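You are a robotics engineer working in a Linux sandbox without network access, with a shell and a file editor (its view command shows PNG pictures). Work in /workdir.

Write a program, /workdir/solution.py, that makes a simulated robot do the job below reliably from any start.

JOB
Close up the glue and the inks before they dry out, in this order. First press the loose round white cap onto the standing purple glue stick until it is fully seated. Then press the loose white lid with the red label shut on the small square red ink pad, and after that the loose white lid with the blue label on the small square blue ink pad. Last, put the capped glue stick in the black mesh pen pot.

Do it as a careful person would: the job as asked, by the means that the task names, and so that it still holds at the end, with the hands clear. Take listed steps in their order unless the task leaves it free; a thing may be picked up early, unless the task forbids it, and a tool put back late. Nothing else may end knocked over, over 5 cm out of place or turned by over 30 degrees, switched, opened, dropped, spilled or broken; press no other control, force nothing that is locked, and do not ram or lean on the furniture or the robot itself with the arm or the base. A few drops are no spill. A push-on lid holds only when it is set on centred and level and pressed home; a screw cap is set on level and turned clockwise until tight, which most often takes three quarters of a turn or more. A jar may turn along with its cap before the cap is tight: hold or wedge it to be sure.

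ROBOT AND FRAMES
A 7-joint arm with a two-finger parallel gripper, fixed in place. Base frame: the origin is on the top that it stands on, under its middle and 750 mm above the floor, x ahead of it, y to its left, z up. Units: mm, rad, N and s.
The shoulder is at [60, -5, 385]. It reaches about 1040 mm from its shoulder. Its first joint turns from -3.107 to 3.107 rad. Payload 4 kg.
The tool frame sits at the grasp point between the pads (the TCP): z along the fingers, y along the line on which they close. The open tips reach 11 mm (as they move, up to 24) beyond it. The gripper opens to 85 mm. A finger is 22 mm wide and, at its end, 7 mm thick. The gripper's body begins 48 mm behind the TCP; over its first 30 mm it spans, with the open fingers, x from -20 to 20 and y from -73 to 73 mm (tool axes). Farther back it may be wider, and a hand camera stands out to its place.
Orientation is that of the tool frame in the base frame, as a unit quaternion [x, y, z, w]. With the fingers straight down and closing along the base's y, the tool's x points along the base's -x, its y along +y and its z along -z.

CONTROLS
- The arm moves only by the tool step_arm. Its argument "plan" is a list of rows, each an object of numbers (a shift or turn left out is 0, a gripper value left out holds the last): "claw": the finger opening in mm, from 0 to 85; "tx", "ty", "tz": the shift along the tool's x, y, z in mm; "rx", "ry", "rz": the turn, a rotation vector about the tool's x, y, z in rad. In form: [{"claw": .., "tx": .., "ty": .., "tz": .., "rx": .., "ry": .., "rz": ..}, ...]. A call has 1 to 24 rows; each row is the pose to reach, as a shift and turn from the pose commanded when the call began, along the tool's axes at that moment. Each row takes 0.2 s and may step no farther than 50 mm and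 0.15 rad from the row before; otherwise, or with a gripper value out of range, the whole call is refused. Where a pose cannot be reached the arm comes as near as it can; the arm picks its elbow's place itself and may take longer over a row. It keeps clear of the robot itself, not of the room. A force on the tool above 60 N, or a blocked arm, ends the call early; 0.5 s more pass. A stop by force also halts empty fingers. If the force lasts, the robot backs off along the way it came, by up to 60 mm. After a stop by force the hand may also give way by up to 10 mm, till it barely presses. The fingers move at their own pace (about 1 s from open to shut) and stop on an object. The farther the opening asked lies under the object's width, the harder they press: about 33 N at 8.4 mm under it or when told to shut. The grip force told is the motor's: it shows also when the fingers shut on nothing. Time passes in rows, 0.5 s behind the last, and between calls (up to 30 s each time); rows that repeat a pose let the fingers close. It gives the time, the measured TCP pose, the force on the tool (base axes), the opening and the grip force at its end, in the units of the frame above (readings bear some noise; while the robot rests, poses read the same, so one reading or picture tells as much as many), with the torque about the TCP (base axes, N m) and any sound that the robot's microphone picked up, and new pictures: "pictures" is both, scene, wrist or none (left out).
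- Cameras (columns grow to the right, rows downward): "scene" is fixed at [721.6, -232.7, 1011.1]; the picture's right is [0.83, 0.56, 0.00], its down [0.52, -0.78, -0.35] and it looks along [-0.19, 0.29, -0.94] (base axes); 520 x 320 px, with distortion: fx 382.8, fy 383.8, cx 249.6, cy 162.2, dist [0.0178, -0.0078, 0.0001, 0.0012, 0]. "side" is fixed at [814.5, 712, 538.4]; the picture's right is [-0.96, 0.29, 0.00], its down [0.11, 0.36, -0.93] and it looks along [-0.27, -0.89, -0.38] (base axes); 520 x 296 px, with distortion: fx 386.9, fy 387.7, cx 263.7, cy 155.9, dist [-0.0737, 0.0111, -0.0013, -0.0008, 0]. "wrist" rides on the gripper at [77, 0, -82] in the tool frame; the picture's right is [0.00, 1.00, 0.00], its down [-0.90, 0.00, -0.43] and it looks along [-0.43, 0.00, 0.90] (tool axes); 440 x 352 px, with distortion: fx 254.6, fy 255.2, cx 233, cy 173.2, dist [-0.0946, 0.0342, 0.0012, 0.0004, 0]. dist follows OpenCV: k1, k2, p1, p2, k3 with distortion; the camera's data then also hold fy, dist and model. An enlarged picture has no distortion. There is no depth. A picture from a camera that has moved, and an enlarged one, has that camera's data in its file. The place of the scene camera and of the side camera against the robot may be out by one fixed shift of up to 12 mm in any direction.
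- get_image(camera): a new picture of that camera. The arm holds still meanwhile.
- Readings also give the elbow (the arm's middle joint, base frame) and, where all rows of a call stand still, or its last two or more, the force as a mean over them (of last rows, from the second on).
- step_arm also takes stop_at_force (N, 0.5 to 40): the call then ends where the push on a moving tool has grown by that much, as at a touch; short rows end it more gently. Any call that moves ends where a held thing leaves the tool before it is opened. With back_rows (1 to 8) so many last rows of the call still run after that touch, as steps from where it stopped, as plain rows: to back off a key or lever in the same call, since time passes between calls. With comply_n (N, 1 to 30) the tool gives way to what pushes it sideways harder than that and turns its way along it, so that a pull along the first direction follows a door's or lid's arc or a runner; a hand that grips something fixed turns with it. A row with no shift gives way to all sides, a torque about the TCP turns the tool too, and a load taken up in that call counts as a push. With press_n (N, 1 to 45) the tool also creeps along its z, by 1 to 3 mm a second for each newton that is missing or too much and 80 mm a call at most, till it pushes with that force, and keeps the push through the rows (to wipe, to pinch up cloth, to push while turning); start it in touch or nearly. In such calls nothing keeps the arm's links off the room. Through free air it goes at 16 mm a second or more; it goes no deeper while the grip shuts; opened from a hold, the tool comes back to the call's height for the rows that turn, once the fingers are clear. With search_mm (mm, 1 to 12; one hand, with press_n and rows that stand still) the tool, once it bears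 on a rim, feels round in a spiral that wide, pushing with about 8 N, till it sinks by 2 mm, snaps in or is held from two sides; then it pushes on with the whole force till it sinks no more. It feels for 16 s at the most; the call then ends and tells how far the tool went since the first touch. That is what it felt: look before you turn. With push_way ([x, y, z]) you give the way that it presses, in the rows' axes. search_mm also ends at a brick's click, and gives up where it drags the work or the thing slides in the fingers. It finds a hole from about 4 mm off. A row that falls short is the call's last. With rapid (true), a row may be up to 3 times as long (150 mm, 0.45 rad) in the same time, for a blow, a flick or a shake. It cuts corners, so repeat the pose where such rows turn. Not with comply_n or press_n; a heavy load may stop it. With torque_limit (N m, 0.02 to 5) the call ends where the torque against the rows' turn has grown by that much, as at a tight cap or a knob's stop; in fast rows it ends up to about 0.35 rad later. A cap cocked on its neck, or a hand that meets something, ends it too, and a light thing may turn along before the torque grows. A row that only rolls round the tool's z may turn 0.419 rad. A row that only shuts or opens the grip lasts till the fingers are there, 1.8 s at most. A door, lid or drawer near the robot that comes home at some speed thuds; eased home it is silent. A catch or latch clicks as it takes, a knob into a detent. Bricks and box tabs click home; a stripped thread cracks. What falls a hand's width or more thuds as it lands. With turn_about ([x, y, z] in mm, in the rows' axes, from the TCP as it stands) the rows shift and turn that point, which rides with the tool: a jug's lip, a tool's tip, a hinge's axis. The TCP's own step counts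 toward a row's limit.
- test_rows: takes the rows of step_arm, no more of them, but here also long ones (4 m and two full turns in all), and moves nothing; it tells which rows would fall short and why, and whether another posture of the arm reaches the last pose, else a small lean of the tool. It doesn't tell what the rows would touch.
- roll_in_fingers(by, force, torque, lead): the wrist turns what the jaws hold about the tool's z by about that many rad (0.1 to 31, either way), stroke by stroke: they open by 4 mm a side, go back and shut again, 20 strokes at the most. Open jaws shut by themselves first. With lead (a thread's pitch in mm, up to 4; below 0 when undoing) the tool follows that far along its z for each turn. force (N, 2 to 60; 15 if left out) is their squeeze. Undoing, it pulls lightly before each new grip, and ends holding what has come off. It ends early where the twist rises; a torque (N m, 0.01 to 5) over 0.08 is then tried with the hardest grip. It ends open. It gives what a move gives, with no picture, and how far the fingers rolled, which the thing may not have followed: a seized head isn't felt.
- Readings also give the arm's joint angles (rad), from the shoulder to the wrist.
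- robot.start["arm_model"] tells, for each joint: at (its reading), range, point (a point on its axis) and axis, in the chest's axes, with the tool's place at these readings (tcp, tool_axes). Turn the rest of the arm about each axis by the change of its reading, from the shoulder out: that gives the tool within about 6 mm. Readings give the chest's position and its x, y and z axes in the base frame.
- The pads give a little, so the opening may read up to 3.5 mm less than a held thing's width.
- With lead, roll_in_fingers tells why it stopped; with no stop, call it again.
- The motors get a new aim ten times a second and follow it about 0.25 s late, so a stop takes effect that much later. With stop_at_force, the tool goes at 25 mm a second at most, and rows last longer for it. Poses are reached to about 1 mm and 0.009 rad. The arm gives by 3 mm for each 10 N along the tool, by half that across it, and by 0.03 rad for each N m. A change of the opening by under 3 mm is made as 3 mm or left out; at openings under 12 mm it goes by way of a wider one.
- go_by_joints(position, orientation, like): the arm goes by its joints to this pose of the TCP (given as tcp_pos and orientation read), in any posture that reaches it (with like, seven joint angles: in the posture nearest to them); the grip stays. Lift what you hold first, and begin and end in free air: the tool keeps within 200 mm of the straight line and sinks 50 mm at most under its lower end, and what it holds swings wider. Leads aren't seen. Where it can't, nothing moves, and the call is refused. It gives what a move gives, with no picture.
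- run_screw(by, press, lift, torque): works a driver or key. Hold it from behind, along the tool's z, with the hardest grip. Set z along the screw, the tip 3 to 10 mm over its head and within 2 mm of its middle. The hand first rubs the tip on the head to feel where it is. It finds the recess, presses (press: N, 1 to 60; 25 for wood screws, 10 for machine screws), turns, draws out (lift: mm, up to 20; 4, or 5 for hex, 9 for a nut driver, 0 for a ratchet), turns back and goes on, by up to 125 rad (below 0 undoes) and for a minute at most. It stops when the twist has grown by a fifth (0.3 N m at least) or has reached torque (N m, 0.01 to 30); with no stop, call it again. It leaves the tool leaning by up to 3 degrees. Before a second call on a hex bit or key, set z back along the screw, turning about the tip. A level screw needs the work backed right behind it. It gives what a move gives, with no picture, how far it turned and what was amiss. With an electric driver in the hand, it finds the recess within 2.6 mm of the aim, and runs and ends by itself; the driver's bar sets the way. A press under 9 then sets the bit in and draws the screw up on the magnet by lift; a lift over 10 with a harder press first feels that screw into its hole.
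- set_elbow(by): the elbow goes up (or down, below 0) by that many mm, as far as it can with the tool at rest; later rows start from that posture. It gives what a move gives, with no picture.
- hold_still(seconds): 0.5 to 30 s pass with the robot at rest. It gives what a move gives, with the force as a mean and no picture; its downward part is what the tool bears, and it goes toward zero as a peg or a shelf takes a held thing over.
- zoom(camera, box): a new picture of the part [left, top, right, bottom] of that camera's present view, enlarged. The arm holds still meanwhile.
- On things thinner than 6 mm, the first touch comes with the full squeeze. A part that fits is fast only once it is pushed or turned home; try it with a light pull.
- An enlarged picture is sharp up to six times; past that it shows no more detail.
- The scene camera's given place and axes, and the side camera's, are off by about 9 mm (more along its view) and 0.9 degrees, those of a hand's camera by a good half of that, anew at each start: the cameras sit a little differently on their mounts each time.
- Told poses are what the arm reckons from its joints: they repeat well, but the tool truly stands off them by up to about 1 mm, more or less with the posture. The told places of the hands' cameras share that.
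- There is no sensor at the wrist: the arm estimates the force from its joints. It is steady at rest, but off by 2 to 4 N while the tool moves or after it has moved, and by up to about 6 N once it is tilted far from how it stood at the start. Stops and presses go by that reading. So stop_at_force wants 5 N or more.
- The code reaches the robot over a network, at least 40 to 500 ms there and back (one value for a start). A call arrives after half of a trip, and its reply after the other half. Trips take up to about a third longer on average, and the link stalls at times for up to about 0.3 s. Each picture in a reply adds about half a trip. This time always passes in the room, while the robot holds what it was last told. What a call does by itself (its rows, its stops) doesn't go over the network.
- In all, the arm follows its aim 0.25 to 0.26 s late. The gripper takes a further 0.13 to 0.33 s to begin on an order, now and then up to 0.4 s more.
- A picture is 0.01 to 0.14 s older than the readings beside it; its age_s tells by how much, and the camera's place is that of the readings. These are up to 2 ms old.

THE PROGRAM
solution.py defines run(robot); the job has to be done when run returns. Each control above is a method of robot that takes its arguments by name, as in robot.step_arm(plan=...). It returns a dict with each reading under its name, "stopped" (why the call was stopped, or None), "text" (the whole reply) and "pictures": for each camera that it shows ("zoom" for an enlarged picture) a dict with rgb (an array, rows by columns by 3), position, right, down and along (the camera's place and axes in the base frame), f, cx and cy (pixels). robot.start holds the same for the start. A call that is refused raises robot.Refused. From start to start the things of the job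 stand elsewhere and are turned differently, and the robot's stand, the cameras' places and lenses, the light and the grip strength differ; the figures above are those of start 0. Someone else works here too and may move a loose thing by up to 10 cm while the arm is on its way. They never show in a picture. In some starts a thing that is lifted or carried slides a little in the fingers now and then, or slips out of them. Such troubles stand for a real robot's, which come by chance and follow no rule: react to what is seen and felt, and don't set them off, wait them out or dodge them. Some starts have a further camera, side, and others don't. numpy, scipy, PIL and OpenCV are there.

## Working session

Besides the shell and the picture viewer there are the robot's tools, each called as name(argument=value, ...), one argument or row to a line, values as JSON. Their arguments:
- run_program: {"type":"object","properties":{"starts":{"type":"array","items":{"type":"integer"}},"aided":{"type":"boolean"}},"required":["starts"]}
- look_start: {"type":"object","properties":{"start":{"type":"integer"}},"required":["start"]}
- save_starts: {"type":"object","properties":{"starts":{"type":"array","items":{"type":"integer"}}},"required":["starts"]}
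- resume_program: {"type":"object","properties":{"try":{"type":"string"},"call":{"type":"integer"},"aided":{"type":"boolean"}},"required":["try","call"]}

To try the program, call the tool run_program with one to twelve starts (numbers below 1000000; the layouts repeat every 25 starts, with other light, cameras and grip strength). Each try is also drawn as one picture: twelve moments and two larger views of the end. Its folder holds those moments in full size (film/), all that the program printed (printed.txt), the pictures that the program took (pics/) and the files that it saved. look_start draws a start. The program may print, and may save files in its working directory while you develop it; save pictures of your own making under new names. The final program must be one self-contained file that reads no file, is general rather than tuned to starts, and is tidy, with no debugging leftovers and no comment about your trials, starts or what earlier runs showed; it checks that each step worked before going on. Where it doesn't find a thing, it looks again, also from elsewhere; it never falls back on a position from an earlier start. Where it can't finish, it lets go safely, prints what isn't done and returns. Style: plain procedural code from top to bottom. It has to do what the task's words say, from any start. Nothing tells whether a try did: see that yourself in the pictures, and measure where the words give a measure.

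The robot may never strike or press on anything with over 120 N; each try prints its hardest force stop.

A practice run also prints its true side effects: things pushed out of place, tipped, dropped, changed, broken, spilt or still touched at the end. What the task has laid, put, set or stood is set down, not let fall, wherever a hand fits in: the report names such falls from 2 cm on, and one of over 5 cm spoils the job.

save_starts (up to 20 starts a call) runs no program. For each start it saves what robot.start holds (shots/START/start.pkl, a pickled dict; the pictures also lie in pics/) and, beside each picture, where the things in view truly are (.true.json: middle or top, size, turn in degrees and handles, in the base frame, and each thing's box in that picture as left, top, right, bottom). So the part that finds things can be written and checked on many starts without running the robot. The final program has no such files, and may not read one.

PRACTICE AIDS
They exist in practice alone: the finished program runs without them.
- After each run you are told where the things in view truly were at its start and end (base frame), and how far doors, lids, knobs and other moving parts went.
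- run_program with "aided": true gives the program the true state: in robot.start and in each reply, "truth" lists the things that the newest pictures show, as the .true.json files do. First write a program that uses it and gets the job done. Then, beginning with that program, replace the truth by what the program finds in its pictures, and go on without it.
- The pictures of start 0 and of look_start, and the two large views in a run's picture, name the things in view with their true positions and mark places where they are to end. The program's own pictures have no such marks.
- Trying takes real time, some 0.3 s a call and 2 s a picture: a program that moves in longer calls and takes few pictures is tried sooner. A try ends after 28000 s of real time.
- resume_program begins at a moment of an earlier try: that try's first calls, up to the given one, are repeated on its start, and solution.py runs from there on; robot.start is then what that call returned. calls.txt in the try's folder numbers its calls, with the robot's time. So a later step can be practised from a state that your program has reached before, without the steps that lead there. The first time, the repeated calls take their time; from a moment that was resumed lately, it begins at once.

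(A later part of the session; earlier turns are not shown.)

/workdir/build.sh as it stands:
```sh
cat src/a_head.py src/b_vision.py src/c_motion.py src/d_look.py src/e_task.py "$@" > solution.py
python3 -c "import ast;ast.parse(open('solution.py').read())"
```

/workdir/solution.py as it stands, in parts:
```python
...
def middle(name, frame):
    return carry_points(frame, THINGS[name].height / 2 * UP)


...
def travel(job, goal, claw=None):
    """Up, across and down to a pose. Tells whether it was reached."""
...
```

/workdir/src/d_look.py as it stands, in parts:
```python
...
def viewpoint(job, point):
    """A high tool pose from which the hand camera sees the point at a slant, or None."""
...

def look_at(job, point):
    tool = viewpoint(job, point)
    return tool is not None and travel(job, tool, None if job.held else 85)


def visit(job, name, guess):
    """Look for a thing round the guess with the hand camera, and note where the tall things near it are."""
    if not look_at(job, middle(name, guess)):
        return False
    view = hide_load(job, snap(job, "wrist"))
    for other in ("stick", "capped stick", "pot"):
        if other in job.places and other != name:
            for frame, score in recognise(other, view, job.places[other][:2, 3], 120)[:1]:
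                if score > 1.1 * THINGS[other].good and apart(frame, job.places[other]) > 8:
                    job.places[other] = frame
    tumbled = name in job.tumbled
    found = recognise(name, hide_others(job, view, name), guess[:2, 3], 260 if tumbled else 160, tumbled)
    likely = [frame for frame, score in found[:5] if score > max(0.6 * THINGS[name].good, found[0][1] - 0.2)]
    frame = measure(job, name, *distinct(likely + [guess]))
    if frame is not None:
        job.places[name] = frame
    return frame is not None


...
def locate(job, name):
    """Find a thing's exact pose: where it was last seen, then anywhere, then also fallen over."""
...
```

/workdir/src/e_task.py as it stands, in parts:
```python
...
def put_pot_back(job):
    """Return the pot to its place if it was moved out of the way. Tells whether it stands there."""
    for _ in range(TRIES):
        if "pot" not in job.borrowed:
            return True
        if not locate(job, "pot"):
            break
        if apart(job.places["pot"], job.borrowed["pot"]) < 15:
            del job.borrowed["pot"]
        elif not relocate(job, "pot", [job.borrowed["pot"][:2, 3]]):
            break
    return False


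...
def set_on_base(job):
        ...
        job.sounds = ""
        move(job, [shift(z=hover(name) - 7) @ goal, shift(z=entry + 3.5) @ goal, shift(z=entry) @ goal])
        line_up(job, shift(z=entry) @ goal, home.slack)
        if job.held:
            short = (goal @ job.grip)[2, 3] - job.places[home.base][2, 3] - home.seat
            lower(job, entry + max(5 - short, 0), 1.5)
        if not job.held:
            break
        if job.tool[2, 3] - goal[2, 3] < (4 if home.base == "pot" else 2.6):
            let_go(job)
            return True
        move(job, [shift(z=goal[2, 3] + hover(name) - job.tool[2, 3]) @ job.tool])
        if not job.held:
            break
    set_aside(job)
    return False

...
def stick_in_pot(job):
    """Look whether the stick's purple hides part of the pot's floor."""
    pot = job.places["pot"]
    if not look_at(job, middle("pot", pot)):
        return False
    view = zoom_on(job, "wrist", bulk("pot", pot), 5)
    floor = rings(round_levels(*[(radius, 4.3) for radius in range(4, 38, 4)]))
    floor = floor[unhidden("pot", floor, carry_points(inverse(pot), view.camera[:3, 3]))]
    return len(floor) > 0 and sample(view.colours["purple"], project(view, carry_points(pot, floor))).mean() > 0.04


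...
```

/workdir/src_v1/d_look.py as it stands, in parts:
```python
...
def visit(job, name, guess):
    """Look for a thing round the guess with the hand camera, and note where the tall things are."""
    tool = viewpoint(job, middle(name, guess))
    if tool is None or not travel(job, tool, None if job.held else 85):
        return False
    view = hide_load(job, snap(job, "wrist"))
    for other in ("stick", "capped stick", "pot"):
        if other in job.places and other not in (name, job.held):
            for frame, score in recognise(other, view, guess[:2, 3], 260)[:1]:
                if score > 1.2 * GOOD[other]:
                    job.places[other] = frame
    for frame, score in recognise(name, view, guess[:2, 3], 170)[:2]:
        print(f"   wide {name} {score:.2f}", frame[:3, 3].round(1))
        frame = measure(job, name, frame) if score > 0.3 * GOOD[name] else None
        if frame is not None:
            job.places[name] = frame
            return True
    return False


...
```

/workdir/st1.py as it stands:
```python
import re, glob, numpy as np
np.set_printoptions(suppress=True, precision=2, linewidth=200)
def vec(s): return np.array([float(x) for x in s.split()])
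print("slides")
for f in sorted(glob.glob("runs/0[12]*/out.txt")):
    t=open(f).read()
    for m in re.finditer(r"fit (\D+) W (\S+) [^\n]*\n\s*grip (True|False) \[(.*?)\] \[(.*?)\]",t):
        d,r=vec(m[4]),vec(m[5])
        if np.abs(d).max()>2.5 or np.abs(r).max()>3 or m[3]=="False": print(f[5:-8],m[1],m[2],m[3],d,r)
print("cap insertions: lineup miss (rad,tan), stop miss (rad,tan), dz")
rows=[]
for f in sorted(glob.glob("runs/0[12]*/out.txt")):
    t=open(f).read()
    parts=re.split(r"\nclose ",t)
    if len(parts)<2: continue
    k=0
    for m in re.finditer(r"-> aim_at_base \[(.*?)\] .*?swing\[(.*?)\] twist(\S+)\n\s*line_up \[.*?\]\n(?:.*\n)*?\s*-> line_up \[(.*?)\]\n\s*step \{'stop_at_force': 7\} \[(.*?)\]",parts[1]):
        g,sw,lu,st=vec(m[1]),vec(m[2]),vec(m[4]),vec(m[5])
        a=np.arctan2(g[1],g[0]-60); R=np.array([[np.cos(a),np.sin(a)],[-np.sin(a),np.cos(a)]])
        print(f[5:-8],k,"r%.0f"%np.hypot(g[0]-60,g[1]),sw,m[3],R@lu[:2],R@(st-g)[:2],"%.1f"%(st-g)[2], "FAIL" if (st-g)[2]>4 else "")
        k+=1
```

```bash
cd /workdir && python3 summ.py "031*"; sed -i 's/runs\/0\[12\]\*/runs\/031*/' st1.py; python3 st1.py; sed -n '/^stow_stick/,$p' runs/031_start88/out.txt | cut -c1-170;  sed -n '/^stow_stick/,$p' runs/031_start63/out.txt | cut -c1-170
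```

```text
031_start55 cal 0.97 | init visits 7 F0 gbj0 | cap aim1 tk1 pr1 F20 | red  aim1 tk1 pr1 F20 | blue aim1 tk1 pr1 F30 | pot aim1 tk1 pr0 F0
    low: {'pot': 0.52, 'stick': 0.6, 'blue pad': 0.69, 'blue lid': 0.86, 'red pad': 0.66, 'red lid': 0.8, 'cap': 0.86, 'capped stick': 0.72}
031_start58 cal 0.97 | init visits 8 F1 gbj0 | cap aim1 tk1 pr1 F24 | red  aim1 tk1 pr1 F21 | blue aim1 tk1 pr1 F26 | pot aim1 tk1 pr0 F0
    low: {'red pad': 0.63, 'blue pad': 0.69, 'cap': 0.83, 'pot': 0.61, 'stick': 0.74, 'blue lid': 0.87, 'red lid': 0.86, 'capped stick': 0.84}
031_start60 cal 0.96 | init visits 7 F0 gbj0 | cap aim1 tk1 pr1 F20 | red  aim1 tk1 pr1 F22 | blue aim1 tk1 pr1 F22 | pot aim1 tk1 pr0 F0
    low: {'pot': 0.54, 'stick': 0.71, 'blue pad': 0.46, 'blue lid': 0.87, 'red pad': 0.5, 'red lid': 0.88, 'cap': 0.71, 'capped stick': 0.72}
031_start63 cal 0.99 | init visits 7 F0 gbj0 | cap aim4 tk1 pr1 F24 | red  aim1 tk1 pr1 F21 | blue aim1 tk1 pr1 F22 | pot aim1 tk1 pr0 F0
    low: {'pot': 0.65, 'stick': 0.8, 'blue pad': 0.76, 'blue lid': 0.85, 'red pad': 0.76, 'red lid': 0.87, 'cap': 0.86, 'capped stick': 0.82}
031_start85 cal 0.85,0.99 | init visits 7 F0 gbj2 | cap aim1 tk1 pr1 F28 | red  aim1 tk1 pr1 F17 | blue aim1 tk1 pr1 F23 | pot aim1 tk1 pr0 F0
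    low: {'pot': 0.58, 'stick': 0.77, 'blue pad': 0.57, 'blue lid': 0.88, 'red pad': 0.61, 'red lid': 0.85, 'cap': 0.8, 'capped stick': 0.8}
031_start88 cal 0.98 | init visits 8 F1 gbj1 | cap aim1 tk1 pr1 F34 | red  aim1 tk1 pr1 F24 | blue aim1 tk1 pr1 F26 | pot aim1 tk1 pr0 F0
    low: {'pot': 0.59, 'stick': 0.77, 'blue pad': 0.74, 'blue lid': 0.85, 'red pad': 0.74, 'red lid': 0.84, 'cap': 0.85, 'capped stick': 0.79}
slides
031_start60 blue lid 0.94 True [0.23 0.01 2.7 ] [ 0.3 -0.1  0.2]
cap insertions: lineup miss (rad,tan), stop miss (rad,tan), dz
031_start55 0 r804 [ 5. 19.] -14 [-0.31 -0.08] [ 1.08 -0.22] 0.6 
031_start58 0 r523 [-0.  0.] 5 [0.03 0.25] [0.84 0.53] 1.0 
031_start60 0 r502 [ 0. -0.] -3 [-0.26  0.19] [0.77 0.36] -1.7 
031_start63 0 r517 [ 0. -0.] -6 [ 0.02 -0.17] [ 0.57 -0.13] 13.4 FAIL
031_start63 1 r517 [ 0. -0.] -6 [-0.21 -0.01] [ 0.16 -0.16] 13.1 FAIL
031_start63 2 r517 [ 0. -0.] -6 [ 0.2  -0.25] [ 0.69 -0.83] 13.3 FAIL
031_start63 3 r518 [ 0. -0.] -6 [-0.05  0.37] [1.08 0.56] 0.6 
031_start85 0 r500 [0. 0.] -3 [ 0.14 -0.2 ] [ 0.71 -0.13] 1.3 
031_start88 0 r517 [0. 0.] -7 [ 0.32 -0.27] [0.41 0.03] 0.9 
stow_stick 
  visit pot
    #152 rec pot | 0.66 [1020.5  -69.7    0. ] up1.00 yaw0 | 0.15 [1080.9  -87.5    0. ] up1.00 yaw-0
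    #153 fit pot W 0.64 c0.75 [1020.   -69.9    0.1] up1.00 yaw-0
    #154 fit pot W 0.73 c0.76 [1019.8  -69.9    0.3] up1.00 yaw0
   -> visit True
  visit capped stick
    #156 rec capped stick | 0.87 [ 553.1 -160.4    0. ] up1.00 yaw0
    #157 fit capped stick W 0.90 c1.00 [ 552.8 -160.9    0.4] up1.00 yaw-0
    #158 fit capped stick W 0.90 c1.00 [ 552.8 -160.9    0.4] up1.00 yaw-0
   -> visit True
  take capped stick [ 545.9 -162.2   96.6] up-0.57 yaw12 swing[28. 48.] twist-30 w25
    #159 fit capped stick W 0.67 c0.66 [ 552.6 -160.5    0.2] up1.00 yaw1
    #160 fit capped stick W 0.79 c0.66 [ 552.6 -160.5    0.2] up1.00 yaw1
    step {'stop_at_force': 7} [ 545.5 -161.8   96.9] F [0.2 0.7 0.5] heard: snap 
   -> take True 24.8
  set_on_base 
    aim_at_base 
      #161 fit pot W 0.80 c0.94 [1019.8  -70.     0.4] up1.00 yaw0
      #162 fit pot W 0.82 c0.94 [1019.8  -70.     0.4] up1.00 yaw0
      #163 fit capped stick W 0.83 c0.71 [1020.   -71.5  125.4] up1.00 yaw-15
      #164 fit capped stick W 0.83 c0.71 [1020.   -71.5  125.4] up1.00 yaw-15
      grip True [ 0.02  0.34 -0.01] [-0.   0.1 -0.2] 24.8
     -> aim_at_base [1012.6  -69.6  109.1] up-0.57 yaw-4 swing[ 1. 55.] twist-0
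    line_up [-0.49  0.89  0.04]
     -> line_up [-0.49  0.89  0.04]
    step {'stop_at_force': 7} [1011.5  -69.   108.8] F [0.4 0.3 1.7]  
    let_go 
   -> set_on_base True
  stick_in_pot 
   -> stick_in_pot True
 -> stow_stick True
set_aside 
stow_stick 
  visit pot
    #150 rec pot | 0.69 [1020.9  -69.5    0.1] up1.00 yaw0 | 0.18 [1088.  -68.    0.] up1.00 yaw-0
    #151 fit pot W 0.63 c0.72 [1020.4  -69.8    0.2] up1.00 yaw0
    #152 fit pot W 0.76 c0.77 [1019.8  -69.8    1.3] up1.00 yaw-0
   -> visit True
  visit capped stick
    #154 rec capped stick | 0.88 [ 554.8 -161.4   -0. ] up1.00 yaw-0
    #155 fit capped stick W 0.92 c1.00 [ 554.4 -162.2    0.3] up1.00 yaw-1
    #156 fit capped stick W 0.92 c1.00 [ 554.3 -162.2    0.3] up1.00 yaw-0
   -> visit True
  take capped stick [ 547.5 -163.2   96.5] up-0.57 yaw12 swing[28. 48.] twist-30 w25
    #157 fit capped stick W 0.73 c0.73 [ 553.9 -161.7    0.5] up1.00 yaw0
    #158 fit capped stick W 0.82 c0.73 [ 553.9 -161.7    0.5] up1.00 yaw0
    step {'stop_at_force': 7} [ 546.5 -163.1   97.2] F [ 0.7 -4.   1.7] heard: snap 
   -> take True 24.9
  set_on_base 
    aim_at_base 
      #159 fit pot W 0.84 c0.99 [1019.6  -69.8    1.3] up1.00 yaw-1
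      #160 fit pot W 0.84 c0.99 [1019.6  -69.8    1.3] up1.00 yaw-1
      #161 fit capped stick W 0.88 c0.77 [1020.   -69.7  126.9] up1.00 yaw-15
      #162 fit capped stick W 0.87 c0.77 [1020.   -69.7  126.9] up1.00 yaw-15
      grip True [-0.22 -0.42  0.13] [ 0.1 -0.   0.5] 24.9
     -> aim_at_base [1012.2  -69.3  110.4] up-0.57 yaw-3 swing[ 0. 55.] twist-1
    line_up [-0.53 -0.46  0.07]
     -> line_up [-0.53 -0.46  0.07]
    step {'stop_at_force': 7} [1011.8  -68.8  111.4] F [ 2.8 -3.1  0.9]  
    let_go 
   -> set_on_base True
  stick_in_pot 
   -> stick_in_pot True
 -> stow_stick True
set_aside 
```

```bash
cd /workdir && for r in 58 88 85; do echo == $r; sed -n '1,/^close cap/p' runs/031_start$r/out.txt | grep -vE "W 0\.[6-9]|visit True" | cut -c1-165; done
```

```text
== 58
calibrate 
 -> calibrate 0.97 [ 79.54   1.79 -82.76]
search 
  #4 fit pot F 0.25 c0.61 [572.5 376.2   0. ] up1.00 yaw-0
  #5 rec pot | 0.21 [566.4 386.2  -0. ] up1.00 yaw0
  #22 fit red pad F 0.70 c1.00 [334.3 163.5  -0.1] up1.00 yaw80
  #31 fit cap F 0.41 c1.00 [862.1 255.9   0. ] up1.00 yaw-0
  #32 rec cap | 0.39 [865.  259.8  -0. ] up1.00 yaw0 | 0.28 [845.9 233.7   0. ] up1.00 yaw0
  #33 fit cap F 0.56 c1.00 [619.5 376.3   0. ] up1.00 yaw-0
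  #34 rec cap | 0.61 [616.  379.7  -0. ] up1.00 yaw-0 | 0.38 [642.6 370.8  -0. ] up1.00 yaw0
  #35 fit cap F 0.28 c1.00 [832.3 318.   -0. ] up1.00 yaw-0
  #36 rec cap | 0.38 [820.6 330.1   0. ] up1.00 yaw-0 | 0.27 [856.7 339.4   0. ] up1.00 yaw-0
  #37 fit cap F 0.31 c1.00 [1053.7  362.2    0. ] up1.00 yaw0
  #38 rec cap | 0.33 [1052.4  361.4   -0. ] up1.00 yaw-0 | 0.27 [1081.1  368.6    0. ] up1.00 yaw0
  visit red pad
    #39 rec red pad | 0.76 [319.2 157.6  -0.1] up1.00 yaw80
  visit cap
    #41 rec cap | 0.58 [631.5 377.9  -0. ] up1.00 yaw0 | 0.55 [607.7 372.8  -0. ] up1.00 yaw-0
    #42 fit cap W 0.37 c0.99 [631.6 377.9   0.1] up1.00 yaw0
    #43 rec cap | 0.28 [602.9 370.6  -0. ] up1.00 yaw0
    #44 fit cap W 0.31 c0.43 [607.6 372.7  -0. ] up1.00 yaw0
    #45 rec cap | 0.39 [630.7 371.1  -0.1] up1.00 yaw-0 | 0.35 [605.2 371.6   0. ] up1.00 yaw0
    #46 fit cap W 0.20 c0.98 [533.3 360.6  -0. ] up1.00 yaw-0
    #47 rec cap | 0.21 [526.2 399.3  -0.1] up1.00 yaw0 | 0.20 [535.5 359.2   0.1] up1.00 yaw-0
    #48 fit cap W 0.40 c0.97 [630.7 371.   -0.2] up1.00 yaw-0
    #49 rec cap | 0.45 [631.1 377.2   0. ] up1.00 yaw-0 | 0.26 [604.3 371.4   0. ] up1.00 yaw0
   -> visit False
  #54 fit pot F 0.19 c0.17 [260.  -93.2  -0.1] up1.00 yaw0
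  #55 rec pot | 0.20 [266.8 -72.4  -0.1] up1.00 yaw-0
  #56 fit pot F 0.26 c0.28 [392.7 143.7  -0. ] up1.00 yaw0
  #57 rec pot | 0.22 [385.8 153.1   0. ] up1.00 yaw-0
  #58 fit pot F 0.18 c0.26 [260.7 -43.1   0.1] up1.00 yaw-0
  #59 rec pot | 0.17 [267.9 -68.7   0. ] up1.00 yaw0
  #64 fit stick F 0.26 c0.34 [983.2 354.1  -0.2] up1.00 yaw-0
  #65 rec stick | 0.24 [983.9 355.   -0.1] up1.00 yaw0
  #66 fit stick F 0.19 c0.20 [652.9 108.7   0.1] up1.00 yaw-0
  #67 rec stick | 0.24 [632.6  86.6   0. ] up1.00 yaw-0 | 0.19 [653.9 109.7   0.1] up1.00 yaw0
  #72 fit blue pad F 0.75 c1.00 [ 417.3 -100.9    0.8] up1.00 yaw46
  #81 fit red lid F 0.24 c0.63 [552.9 760.4  -0.2] up1.00 yaw179
  #82 rec red lid | 0.22 [551.7 764.7   0. ] up1.00 yaw-179
  #83 fit red lid F 0.24 c0.55 [319.  118.2  -0. ] up1.00 yaw-153
  #84 rec red lid | 0.25 [311.9 131.    0. ] up1.00 yaw179
  #89 fit cap F 0.75 c1.00 [452.7 104.1   0.4] up1.00 yaw-0
  #90 fit cap F 0.53 c1.00 [1050.6  420.1    0.2] up1.00 yaw-0
  #91 rec cap | 0.54 [1050.9  420.4    0. ] up1.00 yaw-0
  #92 fit cap F 0.51 c0.96 [613.  726.6  -0.1] up1.00 yaw0
  #93 rec cap | 0.49 [608.7 704.1  -0.1] up1.00 yaw-0 | 0.46 [617.8 723.6   0.1] up1.00 yaw0
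  #94 fit cap F 0.42 c0.97 [619.1 673.4  -0.1] up1.00 yaw0
  #95 rec cap | 0.45 [607.1 672.4   0. ] up1.00 yaw0 | 0.44 [642.6 674.7  -0.2] up1.00 yaw-0
  visit blue pad
    #96 rec blue pad | 0.68 [ 405.8 -101.8   -0. ] up1.00 yaw45
  visit cap
    #98 rec cap | 0.84 [440.5 100.4  -0.1] up1.00 yaw-0 | 0.21 [556.5  -4.6  -0. ] up1.00 yaw0
  #104 fit pot W 0.37 c0.34 [277.1 -32.5   0. ] up1.00 yaw0
  #105 rec pot | 0.27 [278.5 -33.   -0.1] up1.00 yaw-0
  #106 fit pot W 0.18 c0.15 [ 164.9 -128.     0. ] up1.00 yaw-0
  #107 rec pot | 0.21 [ 145.8 -114.5   -0.1] up1.00 yaw-0
  visit pot
    #121 rec pot | 0.69 [280.9 -30.8   0.2] up1.00 yaw0
  visit stick
    #124 rec stick | 0.71 [582.   42.4  -0. ] up1.00 yaw-0
  #130 fit blue lid F 0.83 c0.90 [674.9  14.8   0.1] up1.00 yaw-1
  #131 fit blue lid F 0.16 c0.19 [422.5 -97.8   0. ] up1.00 yaw-46
  #132 rec blue lid | 0.17 [420.3 -98.9  -0. ] up1.00 yaw-131 | 0.13 [ 403.7 -111.4    0. ] up1.00 yaw140
  #137 fit red lid F 0.84 c0.90 [686.6 154.6   0.2] up1.00 yaw-0
  visit blue lid
    #140 rec blue lid | 0.71 [660.4  10.4   0.1] up1.00 yaw0
  visit red lid
    #144 rec red lid | 0.69 [670.6 150.6  -0. ] up1.00 yaw0 | 0.69 [670.7 150.6  -0. ] up1.00 yaw-0
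 -> search True
close cap
== 88
calibrate 
 -> calibrate 0.98 [ 73.65   3.3  -74.76]
search 
  #4 fit pot F 0.45 c0.54 [1032.9  -76.8    0.1] up1.00 yaw-0
  #5 fit pot F 0.11 c0.64 [ 579.7 -295.2    0. ] up1.00 yaw-0
  #6 rec pot | 0.12 [ 586.2 -288.1    0. ] up1.00 yaw0
  #7 fit pot F 0.16 c0.58 [ 499.3 -381.4    0. ] up1.00 yaw-0
  #8 rec pot | 0.15 [ 498.6 -382.2    0. ] up1.00 yaw0
  #9 fit pot F 0.17 c0.55 [ 581.  -319.4   -0. ] up1.00 yaw-0
  #10 rec pot | 0.13 [ 587.3 -287.3   -0. ] up1.00 yaw-0 | 0.12 [ 553.6 -359.4   -0. ] up1.00 yaw0
  #15 fit stick F 0.73 c0.88 [ 555.5 -166.1    0.1] up1.00 yaw-0
  #20 fit blue pad F 0.69 c0.97 [594.8  28.2   0.1] up1.00 yaw55
  #21 fit blue pad F 0.21 c0.20 [342.2 -13.3  -0.1] up1.00 yaw-0
  #22 rec blue pad | 0.15 [342.2 -18.6   0. ] up1.00 yaw-0
  #27 fit blue lid F 0.59 c0.90 [341.1 -12.3   0.2] up1.00 yaw180
  #28 rec blue lid | 0.71 [340.9 -12.4   0.2] up1.00 yaw180
  #33 fit red pad F 0.73 c1.00 [ 705.  -155.4    0.3] up1.00 yaw40
  #34 fit red pad F 0.34 c0.73 [ 506.9 -706.6   -0. ] up1.00 yaw84
  #35 rec red pad | 0.27 [ 504.4 -705.3    0. ] up1.00 yaw80
  #36 fit red pad F 0.20 c0.16 [ 779.6 -652.1   -0. ] up1.00 yaw85
  #37 rec red pad | 0.15 [ 777.2 -634.    -0. ] up1.00 yaw19
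  #38 fit red pad F 0.21 c0.22 [ 331.3 -154.9   -0. ] up1.00 yaw-0
  #39 rec red pad | 0.15 [ 319.3 -155.7   -0. ] up1.00 yaw70
  #44 fit red lid F 0.73 c0.87 [ 330.3 -154.4    0.2] up1.00 yaw180
  #45 fit red lid F 0.27 c0.72 [ 771.8 -624.4   -0. ] up1.00 yaw-1
  #46 rec red lid | 0.29 [ 786.2 -644.7   -0. ] up1.00 yaw179
  #51 fit cap F 0.68 c1.00 [ 564.2 -105.     0.1] up1.00 yaw0
  #52 rec cap | 0.69 [ 564.1 -105.     0.1] up1.00 yaw0
  #53 fit cap F 0.42 c0.99 [ 705.7 -481.6   -0. ] up1.00 yaw0
  #54 rec cap | 0.36 [ 705.4 -479.9   -0. ] up1.00 yaw-0
  #55 fit cap F 0.68 c0.92 [1085.   -73.4   -0. ] up1.00 yaw-0
  #56 rec cap | 0.71 [1087.5  -71.2    0. ] up1.00 yaw-0
  #57 fit cap F 0.40 c1.00 [  29.9 -349.    -0. ] up1.00 yaw0
  #58 rec cap | 0.42 [  28.  -346.9    0. ] up1.00 yaw-0
  visit pot
    #59 rec pot | 0.63 [1020.4  -69.3   -0. ] up1.00 yaw0 | 0.13 [1091.  -205.2    0.1] up1.00 yaw0
    #60 fit pot W 0.59 c0.69 [1019.8  -69.6    0.2] up1.00 yaw0
  visit stick
    #62 rec stick | 0.72 [ 552.2 -160.5   -0.2] up1.00 yaw0
  visit blue pad
    #66 rec blue pad | 0.64 [590.   30.9  -0. ] up1.00 yaw55
  visit blue lid
    #70 rec blue lid | 0.80 [340.3 -10.1  -0.1] up1.00 yaw179
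  visit red pad
    #74 rec red pad | 0.63 [ 699.6 -149.1   -0. ] up1.00 yaw41
  visit red lid
    #78 rec red lid | 0.70 [ 330.3 -150.3   -0.1] up1.00 yaw180 | 0.70 [ 330.3 -150.3   -0.1] up1.00 yaw180
  visit cap
    go_by_joints [-0.124, 1.246, -0.168, 0.792, 0.323, 0.342, -0.199] [953.5 -59.3 161.7] up-0.71 yaw-4 [953.  -58.3 165.8] up-0.71 yaw-4
     -> go_by_joints True
    #82 rec cap | 0.21 [935.2 -72.3  -0. ] up1.00 yaw-0 | 0.16 [1000.4   31.8    0. ] up1.00 yaw-0
    #83 fit cap W 0.34 c0.81 [1079.6  -74.7    0.1] up1.00 yaw-0
    #84 rec cap | 0.02 [1106.1  -77.9   -0. ] up1.00 yaw-0
    #85 fit cap W 0.32 c0.82 [1079.5  -74.6    0.2] up1.00 yaw-0
    #86 rec cap | 0.02 [1106.6  -72.5   -0. ] up1.00 yaw-0
   -> visit False
  visit cap
    #89 rec cap | 0.87 [ 560.5 -100.2   -0. ] up1.00 yaw0 | 0.28 [ 542.6 -211.8   -0. ] up1.00 yaw0
 -> search True
close cap
== 85
calibrate 
 -> calibrate 0.85 [ 81.11  -0.08 -88.93]
go_by_joints [1.564, -0.195, 2.337, 2.231, 0.618, 0.211, -0.539] [ 380.2 -329.8  320.9] up-0.83 yaw-46 [ 380.5 -330.   320. ] up-0.83 yaw-46
 -> go_by_joints True
calibrate 
 -> calibrate 0.99 [ 80.61   0.14 -88.38]
search 
  #4 fit pot F 0.52 c0.70 [ 76.6 286.2   0.2] up1.00 yaw-0
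  #9 fit stick F 0.79 c0.99 [428.3 357.4   0.1] up1.00 yaw-0
  #14 fit blue pad F 0.51 c1.00 [442.1 441.9   0.2] up1.00 yaw61
  #19 fit blue lid F 0.50 c0.91 [507.2 519.6   0.3] up1.00 yaw45
  #20 rec blue lid | 0.45 [507.2 519.5   0.1] up1.00 yaw47
  #25 fit red pad F 0.50 c1.00 [294.3 527.9   0.3] up1.00 yaw37
  #30 fit red lid F 0.59 c0.89 [412.8 627.4   0.3] up1.00 yaw46
  #31 rec red lid | 0.46 [412.6 627.6   0.2] up1.00 yaw47 | 0.36 [413.4 627.4   0.1] up1.00 yaw48
  #36 fit cap F 0.77 c1.00 [283.5 424.9   0.1] up1.00 yaw0
  #37 fit cap F 0.45 c0.97 [408.9 642.8   0. ] up1.00 yaw-0
  #38 rec cap | 0.39 [415.2 639.2   0. ] up1.00 yaw-0 | 0.39 [398.3 631.3   0. ] up1.00 yaw-0
  #39 fit cap F 0.37 c0.78 [448.5 353.1   0. ] up1.00 yaw0
  #40 rec cap | 0.31 [443.4 354.7   0. ] up1.00 yaw-0
  #41 fit cap F 0.32 c1.00 [479.2 515.4   0. ] up1.00 yaw0
  #42 rec cap | 0.39 [501.4 536.9  -0. ] up1.00 yaw0 | 0.32 [479.7 516.8   0. ] up1.00 yaw-0
  visit pot
    go_by_joints [0.979, 0.396, -0.691, 2.105, 0.319, 0.836, -0.353] [ 75.1 306.2 239.6] up-1.00 yaw87 [ 77.5 306.8 236.3] up-1.00 yaw87
      REFUSED it found no way there; nothing moved
     -> go_by_joints True
    #43 rec pot | 0.54 [ 73.3 284.6   0. ] up1.00 yaw-0 | 0.09 [ 84.6 170.5  -0. ] up1.00 yaw-0
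    #44 fit pot W 0.58 c0.64 [ 72.7 282.5   0.6] up1.00 yaw0
  visit stick
    #46 rec stick | 0.76 [417.1 350.1  -0.1] up1.00 yaw-0
  visit blue pad
    #50 rec blue pad | 0.71 [430.3 432.7   0. ] up1.00 yaw61 | 0.20 [490.6 511.9  -0. ] up1.00 yaw49
  visit blue lid
    #54 rec blue lid | 0.64 [495.5 508.4   0.1] up1.00 yaw46
  visit red pad
    #58 rec red pad | 0.73 [286.3 518.3  -0.1] up1.00 yaw36
  visit red lid
    #62 rec red lid | 0.75 [402.3 615.8  -0. ] up1.00 yaw45 | 0.75 [402.3 615.8  -0. ] up1.00 yaw45
  visit cap
    #66 rec cap | 0.81 [275.9 417.4   0. ] up1.00 yaw0 | 0.28 [415.4 481.7   0. ] up1.00 yaw0
 -> search True
close cap
```

```bash
cd /workdir && cat > st5.py <<'EOF'
import re, glob, numpy as np, collections
def vec(s): return np.array([float(x) for x in s.split()])
D=collections.defaultdict(list)
for f in sorted(glob.glob("runs/0[123]*/out.txt")):
    t=open(f).read()
    for m in re.finditer(r"fit (\D+) W [^\n]*\n\s*grip True[^\n]*\n\s*-> aim_at_base \[(.*?)\][^\n]*\n\s*line_up \[.*?\]\n\s*-> line_up \[(.*?)\]\n\s*step \{'stop_at_force': 7\} \[(.*?)\] F \[(.*?)\]([^\n]*)\n\s*(\S+)",t):
        dz=(vec(m[4])-vec(m[2]))[2]
        if m[7]=="let_go": D[m[1].split()[-1]].append((round(dz,1),"stopped" in m[6],f[5:-8]))
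for k,v in D.items():
    print(k,len(v),"not stopped:",[(a,c) for a,b,c in v if not b]); print("   ",[float(a) for a,b,c in sorted(v)])
EOF
python3 st5.py | cut -c1-900
```

```text
cap 42 not stopped: [(np.float64(-0.1), '015_start5'), (np.float64(0.2), '023_start30'), (np.float64(0.9), '026_start25'), (np.float64(1.3), '027_start51'), (np.float64(0.9), '028_start50'), (np.float64(0.6), '031_start55'), (np.float64(-1.7), '031_start60')]
    [-2.8, -1.7, -0.1, 0.0, 0.1, 0.2, 0.5, 0.6, 0.6, 0.6, 0.7, 0.7, 0.7, 0.8, 0.8, 0.9, 0.9, 0.9, 0.9, 0.9, 0.9, 0.9, 1.0, 1.0, 1.0, 1.0, 1.0, 1.0, 1.0, 1.1, 1.1, 1.1, 1.2, 1.2, 1.2, 1.3, 1.3, 1.3, 1.4, 1.5, 1.5, 1.6]
lid 81 not stopped: [(np.float64(2.0), '015_start11'), (np.float64(1.3), '015_start14'), (np.float64(1.6), '015_start2'), (np.float64(1.2), '018_start14'), (np.float64(1.5), '018_start27'), (np.float64(1.4), '026_start36'), (np.float64(1.2), '029_start52'), (np.float64(1.2), '029_start52')]
    [0.9, 0.9, 0.9, 1.0, 1.0, 1.1, 1.1, 1.2, 1.2, 1.2, 1.2, 1.2, 1.2, 1.2, 1.2, 1.3, 1.3, 1.3, 1.3, 1.3, 1.3, 1.4, 1.4, 1.4, 1.4, 1.4, 1.4, 1.4, 1.4, 1.4, 1.4, 1.4, 1.5, 1.5, 1.5, 1.5, 1.5, 1.5, 1.5, 1.5, 1.5, 1.5, 1.5, 1.5, 1.5, 1.5, 1.5, 1.5, 1.5, 1.5, 1.6, 1.6, 1.6, 1.6, 1.6, 1.6, 1.6, 1.6, 1.6, 1.6, 1.6, 1.6, 1.7, 1.7, 1.7, 1.7, 1.7, 1.7, 1.7, 1.7, 1.8, 1.8, 1.8, 1.9, 2.0, 2.0, 2.0, 2.0, 2.0, 2.1, 2.2]
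stick 38 not stopped: [(np.float64(-0.8), '015_start5'), (np.float64(-0.4), '018_start13'), (np.float64(-0.5), '024_start30'), (np.float64(0.2), '025_start37'), (np.float64(0.0), '026_start25'), (np.float64(-0.2), '026_start26'), (np.float64(-0.5), '026_start38'), (np.float64(0.2), '027_start51'), (np.float64(0.1), '028_start50'), (np.float64(-0.2), '029_start53'), (np.float64(0.0), '029_start63'), (np.float64(-0.3), '031_start55'), (np.float64(1.0), '031_start63'), (np.float64(-0.3), '031_start88')]
    [-0.8, -0.5, -0.5, -0.4, -0.4, -0.3, -0.3, -0.3, -0.2, -0.2, -0.2, -0.1, -0.1, 0.0, 0.0, 0.0, 0.0, 0.0, 0.0, 0.0, 0.1, 0.1, 0.1, 0.1, 0.1, 0.1, 0.2, 0.2, 0.2, 0.3, 0.3, 0.4, 0.6, 0.6, 0.6, 0.8, 0.9, 1.0]
```

```bash
cd /workdir && python3 - <<'EOF'
def sub(f, a, b):
    t=open(f).read(); assert t.count(a)==1, (f,a,t.count(a)); open(f,"w").write(t.replace(a,b))
sub("src/e_task.py", '''        if job.tool[2, 3] - goal[2, 3] < (4 if home.base == "pot" else 2.6):''','''        if -4 < job.tool[2, 3] - goal[2, 3] < (4 if home.base == "pot" else 2.6):''')
sub("src/e_task.py", '''    pot = job.places["pot"]
    if not look_at(job, middle("pot", pot)):
        return False
''','''    if not locate(job, "pot"):
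        return False
    pot = job.places["pot"]
''')
sub("src/d_look.py", '''def look_at(job, point):
    tool = viewpoint(job, point)
    return tool is not None and travel(job, tool, None if job.held else 85)


''','')
sub("src/d_look.py", '''    if not look_at(job, middle(name, guess)):
        return False
''','''    tool = viewpoint(job, middle(name, guess))
    if tool is None or not travel(job, tool, None if job.held else 85):
        return False
''')
EOF
grep -n look_at src/*.py; cat > src/y_noside.py <<'EOF'


_run2 = run
def run(robot):
    robot.start["pictures"].pop("side", None)
    _run2(robot)
EOF
sh build.sh src/z_debug.py src/y_noside.py; python3 -m pyflakes solution.py 2>&1 | head; awk 'length>125{print FILENAME": "FNR": "length}' src/[a-e]_*.py
```

```text
python3.13: No module named pyflakes
src/b_vision.py: 334: 129
src/d_look.py: 226: 132
src/e_task.py: 31: 126
src/e_task.py: 284: 126
src/e_task.py: 378: 134
```

run_program(
  starts=[58,62,75,76,79],
)

```text
start 58: the program ran to its end; ended at 234 s after 191 calls; force stops 0; side effects: none; picture: runs/032_start58/film.png
truly, at the start (base frame, mm): purple glue stick middle [581.0, 42.0, 44.0], turned 55.0 degrees; red ink pad middle [319.0, 157.0, 10.0], turned -99.0 degrees; blue ink pad middle [405.0, -102.0, 10.0], turned -134.0 degrees; pen pot middle [280.0, -31.0, 49.0], turned 88.0 degrees; purple glue stick cap middle [440.0, 100.0, 15.0], turned 0.0 degrees; red ink pad lid middle [670.0, 150.0, 6.0], turned 0.0 degrees; blue ink pad lid middle [660.0, 10.0, 6.0], turned 0.0 degrees; small acrylic block middle [520.0, 286.0, 12.0], turned 5.0 degrees; white card scrap middle [389.0, 283.0, 0.0], its own corners [[335.0, 241.0, 0.0], [443.0, 241.0,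 0.0], [444.0, 325.0, 0.0], [336.0, 325.0, 0.0]], 100% lying open; dog stamp middle [501.0, 372.0, 19.0], turned 0.0 degrees; large acrylic block middle [503.0, 373.0, 9.0], turned -180.0 degrees; black ink pad middle [603.0, 380.0, 11.0], turned -19.0 degrees
truly, at the end (base frame, mm): purple glue stick middle [279.0, -31.0, 48.0], turned 40.0 degrees; red ink pad middle [319.0, 157.0, 10.0], turned -99.0 degrees; blue ink pad middle [406.0, -102.0, 10.0], turned -134.0 degrees; pen pot middle [280.0, -31.0, 49.0], turned 89.0 degrees; purple glue stick cap middle [279.0, -31.0, 87.0], turned -30.0 degrees; blue ink pad lid middle [406.0, -102.0, 18.0], turned -44.0 degrees; red ink pad lid middle [320.0, 157.0, 19.0], turned -9.0 degrees; white card scrap middle [389.0, 283.0, 0.0], its own corners [[335.0, 241.0, 0.0], [443.0, 241.0, 0.0], [444.0, 325.0, 0.0], [336.0, 325.0, 0.0]], 100% lying open; small acrylic block middle [520.0, 286.0, 12.0], turned 5.0 degrees
truly, parts that move: stamp case lid turns from 0 (shut) to 178 (open) degrees: -0 at the start, -0 to -0 on the way, -0 at the end; mister pump head slides from 0 (shut) to 5 (open) mm: -0 at the start, -0 to -0 on the way, -0 at the end; stamping platform lid turns from 0 (shut) to 180 (open) degrees: -0.3 at the start, -0.3 to -0.3 on the way, -0.3 at the end
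The job is done.

start 62: the program ran to its end; ended at 255 s after 183 calls; force stops 0; side effects: none; picture: runs/032_start62/film.png
truly, at the start (base frame, mm): purple glue stick middle [864.0, -33.0, 44.0], turned -5.0 degrees; red ink pad middle [429.0, -191.0, 10.0], turned 83.0 degrees; blue ink pad middle [427.0, 70.0, 10.0], turned 50.0 degrees; pen pot middle [675.0, -13.0, 49.0], turned -93.0 degrees; blue ink pad lid middle [340.0, -10.0, 6.0], turned -180.0 degrees; purple glue stick cap middle [560.0, -100.0, 15.0], turned -180.0 degrees; red ink pad lid middle [330.0, -150.0, 6.0], turned -180.0 degrees
truly, at the end (base frame, mm): purple glue stick middle [677.0, -13.0, 48.0], turned -5.0 degrees; red ink pad middle [430.0, -192.0, 10.0], turned 83.0 degrees; blue ink pad middle [428.0, 71.0, 10.0], turned 50.0 degrees; pen pot middle [675.0, -13.0, 49.0], turned -93.0 degrees; purple glue stick cap middle [677.0, -13.0, 87.0], turned -164.0 degrees; blue ink pad lid middle [428.0, 71.0, 18.0], turned -130.0 degrees; white card scrap middle [611.0, -283.0, 0.0], its own corners [[665.0, -241.0, 0.0], [557.0, -241.0, 0.0], [556.0, -325.0, 0.0], [664.0, -325.0, 0.0]], 100% lying open; red ink pad lid middle [430.0, -192.0, 18.0], turned 173.0 degrees; small acrylic block middle [480.0, -286.0, 12.0], turned -175.0 degrees
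truly, parts that move: stamping platform lid turns from 0 (shut) to 180 (open) degrees: -0.3 at the start, -0.3 to -0.3 on the way, -0.3 at the end; stamp case lid turns from 0 (shut) to 178 (open) degrees: -0 at the start, -0 to -0 on the way, -0 at the end
The job is done.

start 75: the program ran to its end; ended at 208 s after 176 calls; force stops 0; side effects: none; picture: runs/032_start75/film.png
truly, at the start (base frame, mm): purple glue stick middle [795.0, -148.0, 44.0], turned -34.0 degrees; red ink pad middle [604.0, -189.0, 10.0], turned 32.0 degrees; blue ink pad middle [539.0, -6.0, 10.0], turned 17.0 degrees; pen pot middle [902.0, -34.0, 49.0], turned 132.0 degrees; blue ink pad lid middle [440.0, -10.0, 6.0], turned 180.0 degrees
truly, at the end (base frame, mm): purple glue stick middle [903.0, -34.0, 48.0], turned -19.0 degrees; red ink pad middle [604.0, -189.0, 10.0], turned 33.0 degrees; blue ink pad middle [540.0, -6.0, 10.0], turned 16.0 degrees; pen pot middle [902.0, -34.0, 49.0], turned 132.0 degrees; purple glue stick cap middle [903.0, -34.0, 87.0], turned -165.0 degrees; red ink pad lid middle [604.0, -189.0, 18.0], turned 123.0 degrees; blue ink pad lid middle [540.0, -6.0, 18.0], turned -164.0 degrees; white card scrap middle [710.0, -283.0, 0.0], its own corners [[765.0, -242.0, 0.0], [657.0, -241.0, 0.0], [656.0, -325.0, 0.0], [764.0, -326.0, 0.0]], 100% lying open; small acrylic block middle [580.0, -286.0, 12.0], turned -175.0 degrees; dog stamp middle [598.0, -372.0, 19.0], turned 180.0 degrees; large acrylic block middle [597.0, -373.0, 9.0], turned 0.0 degrees
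truly, parts that move: stamp case lid turns from 0 (shut) to 178 (open) degrees: -0 at the start, -0 to -0 on the way, -0 at the end; stamping platform lid turns from 0 (shut) to 180 (open) degrees: -0.3 at the start, -0.3 to -0.3 on the way, -0.3 at the end
The job is done.

start 76: the program ran to its end; ended at 252 s after 190 calls; force stops 0; side effects: none; picture: runs/032_start76/film.png
truly, at the start (base frame, mm): purple glue stick middle [485.0, 590.0, 44.0], turned -40.0 degrees; red ink pad middle [325.0, 229.0, 10.0], turned 13.0 degrees; blue ink pad middle [396.0, 467.0, 10.0], turned 52.0 degrees; pen pot middle [630.0, 593.0, 49.0], turned 137.0 degrees; blue ink pad lid middle [177.0, 233.0, 6.0], turned -135.0 degrees; purple glue stick cap middle [396.0, 325.0, 15.0], turned -135.0 degrees; red ink pad lid middle [269.0, 127.0, 6.0], turned -135.0 degrees
truly, at the end (base frame, mm): purple glue stick middle [630.0, 594.0, 48.0], turned -40.0 degrees; red ink pad middle [326.0, 229.0, 10.0], turned 13.0 degrees; blue ink pad middle [396.0, 468.0, 10.0], turned 52.0 degrees; pen pot middle [630.0, 593.0, 49.0], turned 137.0 degrees; purple glue stick cap middle [630.0, 594.0, 87.0], turned -120.0 degrees; blue ink pad lid middle [396.0, 468.0, 18.0], turned -128.0 degrees; stamping platform lid middle [837.0, 563.0, 14.0], turned to -0.3 degrees (shut 0.0, open 180.0); white card scrap middle [561.0, 232.0, 0.0], its own corners [[570.0, 300.0, 0.0], [493.0, 224.0, 0.0], [552.0, 164.0, 0.0], [629.0, 240.0, 0.0]], 100% lying open; stamping platform middle [841.0, 559.0, 9.0], turned -135.0 degrees; woof word stamp middle [849.0, 545.0, 10.0], turned 45.0 degrees; red ink pad lid middle [326.0, 229.0, 18.0], turned -167.0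 degrees; kraft card offcut middle [909.0, 378.0, 0.0], its own corners [[941.0, 403.0, 0.0], [871.0, 394.0, 0.0], [876.0, 354.0, 0.0], [946.0, 363.0, 0.0]], 100% lying open; small acrylic block middle [471.0, 137.0, 12.0], turned -130.0 degrees
truly, parts that move: stamping platform lid turns from 0 (shut) to 180 (open) degrees: -0.3 at the start, -0.3 to -0.3 on the way, -0.3 at the end; stamp case lid turns from 0 (shut) to 178 (open) degrees: -0 at the start, -0 to -0 on the way, -0 at the end
The job is done.

start 79: the program ran to its end; ended at 242 s after 185 calls; force stops 0; side effects: none; picture: runs/032_start79/film.png
truly, at the start (base frame, mm): purple glue stick middle [658.0, 334.0, 44.0], turned 66.0 degrees; red ink pad middle [345.0, 410.0, 10.0], turned 119.0 degrees; blue ink pad middle [222.0, 437.0, 10.0], turned -93.0 degrees; pen pot middle [662.0, 607.0, 49.0], turned -92.0 degrees; blue ink pad lid middle [177.0, 233.0, 6.0], turned -135.0 degrees; purple glue stick cap middle [396.0, 325.0, 15.0], turned -135.0 degrees
truly, at the end (base frame, mm): purple glue stick middle [663.0, 607.0, 48.0], turned 82.0 degrees; red ink pad middle [345.0, 411.0, 10.0], turned 119.0 degrees; blue ink pad middle [223.0, 437.0, 10.0], turned -93.0 degrees; pen pot middle [662.0, 607.0, 49.0], turned -92.0 degrees; purple glue stick cap middle [663.0, 607.0, 87.0], turned -135.0 degrees; red ink pad lid middle [345.0, 411.0, 18.0], turned -150.0 degrees; stamping platform lid middle [837.0, 563.0, 14.0], turned to -0.3 degrees (shut 0.0, open 180.0); stamping platform middle [841.0, 559.0, 9.0], turned -135.0 degrees; woof word stamp middle [849.0, 545.0, 10.0], turned 45.0 degrees; white card scrap middle [561.0, 232.0,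 0.0], its own corners [[570.0, 300.0, 0.0], [493.0, 224.0, 0.0], [552.0, 164.0, 0.0], [629.0, 240.0, 0.0]], 100% lying open; blue ink pad lid middle [223.0, 437.0, 18.0], turned -93.0 degrees; kraft card offcut middle [909.0, 378.0, 0.0], its own corners [[941.0, 403.0, 0.0], [871.0, 394.0, 0.0], [876.0, 354.0, 0.0], [946.0, 363.0, 0.0]], 100% lying open; small acrylic block middle [471.0, 137.0, 12.0], turned -130.0 degrees
truly, parts that move: stamping platform lid turns from 0 (shut) to 180 (open) degrees: -0.3 at the start, -0.3 to -0.3 on the way, -0.3 at the end; stamp case lid turns from 0 (shut) to 178 (open) degrees: -0 at the start, -0 to -0 on the way, -0 at the end
The job is done.
```

```bash
cd /workdir && python3 summ.py "032*"; sed -n '/^close red/,/^close blue/p' runs/032_start58/out.txt | cut -c1-170; ls runs/032_start58; for r in 58 62 75 76 79; do sed -n '/stick_in_pot $/,$p' runs/032_start$r/out.txt | grep "fit pot" | cut -c1-100; done
```

```text
032_start58 cal 0.97 | init visits 8 F1 gbj0 | cap aim1 tk1 pr1 F24 | red  aim1 tk1 pr1 F0 | blue aim1 tk1 pr1 F25 | pot aim1 tk1 pr0 F0
    low: {'red pad': 0.61, 'red lid': 0.86, 'cap': 0.84, 'pot': 0.57, 'stick': 0.81, 'blue pad': 0.68, 'blue lid': 0.88, 'capped stick': 0.84}
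032_start62 cal 0.97 | init visits 7 F0 gbj0 | cap aim1 tk1 pr1 F16 | red  aim1 tk1 pr1 F26 | blue aim1 tk1 pr1 F26 | pot aim1 tk1 pr0 F0
    low: {'pot': 0.65, 'stick': 0.68, 'blue pad': 0.76, 'blue lid': 0.89, 'red pad': 0.76, 'red lid': 0.88, 'cap': 0.85, 'capped stick': 0.8}
032_start75 cal 0.95 | init visits 7 F0 gbj0 | cap aim1 tk1 pr1 F18 | red  aim1 tk1 pr1 F22 | blue aim1 tk1 pr1 F26 | pot aim1 tk1 pr0 F0
    low: {'pot': 0.53, 'stick': 0.71, 'blue pad': 0.69, 'blue lid': 0.85, 'red pad': 0.61, 'red lid': 0.83, 'cap': 0.76, 'capped stick': 0.84}
032_start76 cal 0.95 | init visits 7 F0 gbj0 | cap aim1 tk1 pr1 F16 | red  aim1 tk1 pr1 F25 | blue aim1 tk1 pr1 F25 | pot aim1 tk1 pr0 F0
    low: {'pot': 0.55, 'stick': 0.69, 'blue pad': 0.62, 'blue lid': 0.88, 'red pad': 0.53, 'red lid': 0.88, 'cap': 0.84, 'capped stick': 0.71}
032_start79 cal 0.99 | init visits 8 F1 gbj0 | cap aim1 tk1 pr1 F28 | red  aim1 tk1 pr1 F24 | blue aim1 tk1 pr1 F23 | pot aim1 tk1 pr0 F0
    low: {'pot': 0.46, 'stick': 0.8, 'blue pad': 0.79, 'blue lid': 0.9, 'red pad': 0.74, 'red lid': 0.86, 'cap': 0.74, 'capped stick': 0.75}
close red lid
  visit red pad
    #135 rec red pad | 0.78 [318.9 157.7  -0.2] up1.00 yaw80
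    #136 fit red pad W 0.83 c0.99 [319.3 157.1  -0. ] up1.00 yaw81
    #137 fit red pad W 0.83 c0.99 [319.3 157.1  -0. ] up1.00 yaw81
   -> visit True
  visit red lid
    #140 rec red lid | 0.69 [671.2 150.3  -0. ] up1.00 yaw-1 | 0.68 [671.1 150.3  -0. ] up1.00 yaw-0
    #141 fit red lid W 0.90 c0.92 [670.3 149.6   0.5] up1.00 yaw-0
    #142 fit red lid W 0.93 c0.92 [670.3 149.6   0.6] up1.00 yaw-0
   -> visit True
  take red lid [670.3 149.6  23.5] up-1.00 yaw-0 swing[ 0. -0.] twist14 w50
    #143 fit red lid W 0.87 c0.92 [669.9 149.6   0.4] up1.00 yaw-0
    #144 fit red lid W 0.90 c0.92 [669.9 149.6   0.4] up1.00 yaw-0
    step {'stop_at_force': 7} [669.9 149.6  23.6] F [ 1.7  0.1 -0.1]  
   -> take True 50.0
  set_on_base 
    aim_at_base 
      #145 fit red pad W 0.61 c1.00 [319.3 156.8   0.4] up1.00 yaw81
      #146 fit red pad W 0.61 c1.00 [319.3 156.8   0.4] up1.00 yaw81
      #147 fit red lid W 0.95 c0.68 [319.8 156.4  27.3] up1.00 yaw-9
      #148 fit red lid W 0.95 c0.63 [319.8 156.4  27.3] up1.00 yaw-9
      grip True [ 0.18 -0.06 -0.05] [-0.   0.1 -0.1] 50.0
     -> aim_at_base [319.1 156.8  35.5] up-1.00 yaw-9 swing[ 0. -0.] twist40
    line_up [-0.55  0.26  0.84]
     -> line_up [ 0.05  0.06 -0.26]
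    step {'stop_at_force': 7} [319.6 157.1  36.9] F [ 1.2 -0.1  0.4]  stopped in row 6: the force on the tool changed by as much as was asked; the commanded pose now lies
    let_go 
   -> set_on_base True
  press_home red lid
    #149 fit red lid W 0.77 c0.77 [320.  157.1  13.8] up1.00 yaw-9
    #150 fit red lid W 0.86 c0.77 [320.  157.1  13.8] up1.00 yaw-9
    line_up [-0.24 -0.03  0.12]
     -> line_up [-0.24 -0.03  0.12]
    step {'stop_at_force': 7} [320.3 157.5  49.2] F [ 1.3 -0.7  1.2] heard: snap stopped in row 3: the force on the tool changed by as much as was asked; the commanded po
    #151 fit red lid W 0.87 c0.91 [320.  157.2  13.6] up1.00 yaw-9
    #152 fit red lid W 0.90 c0.91 [320.  157.2  13.6] up1.00 yaw-9
   -> press_home True
 -> close True
close blue lid
calls.txt
film
film.png
joints.txt
log.pkl
out.txt
pics
printed.txt
solution.py
      #189 fit pot W 0.46 c0.44 [279.7 -30.8   0.7] up1.00 yaw0
      #190 fit pot W 0.63 c0.44 [279.7 -30.8   0.7] up1.00 yaw0
      #154 fit pot W 0.61 c0.64 [674.3 -12.2   0.3] up1.00 yaw-0
      #155 fit pot W 0.72 c0.64 [674.3 -12.2   0.3] up1.00 yaw-0
      #144 fit pot W 0.47 c0.47 [901.8 -34.5   0.3] up1.00 yaw-0
      #145 fit pot W 0.63 c0.47 [901.8 -34.5   0.3] up1.00 yaw-0
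      #172 fit pot W 0.48 c0.54 [630.4 594.5   0.5] up1.00 yaw0
      #173 fit pot W 0.61 c0.54 [630.4 594.5   0.5] up1.00 yaw0
      #164 fit pot W 0.43 c0.42 [662.9 607.1   0.8] up1.00 yaw0
      #165 fit pot W 0.60 c0.42 [662.9 607.1   0.8] up1.00 yaw0
```

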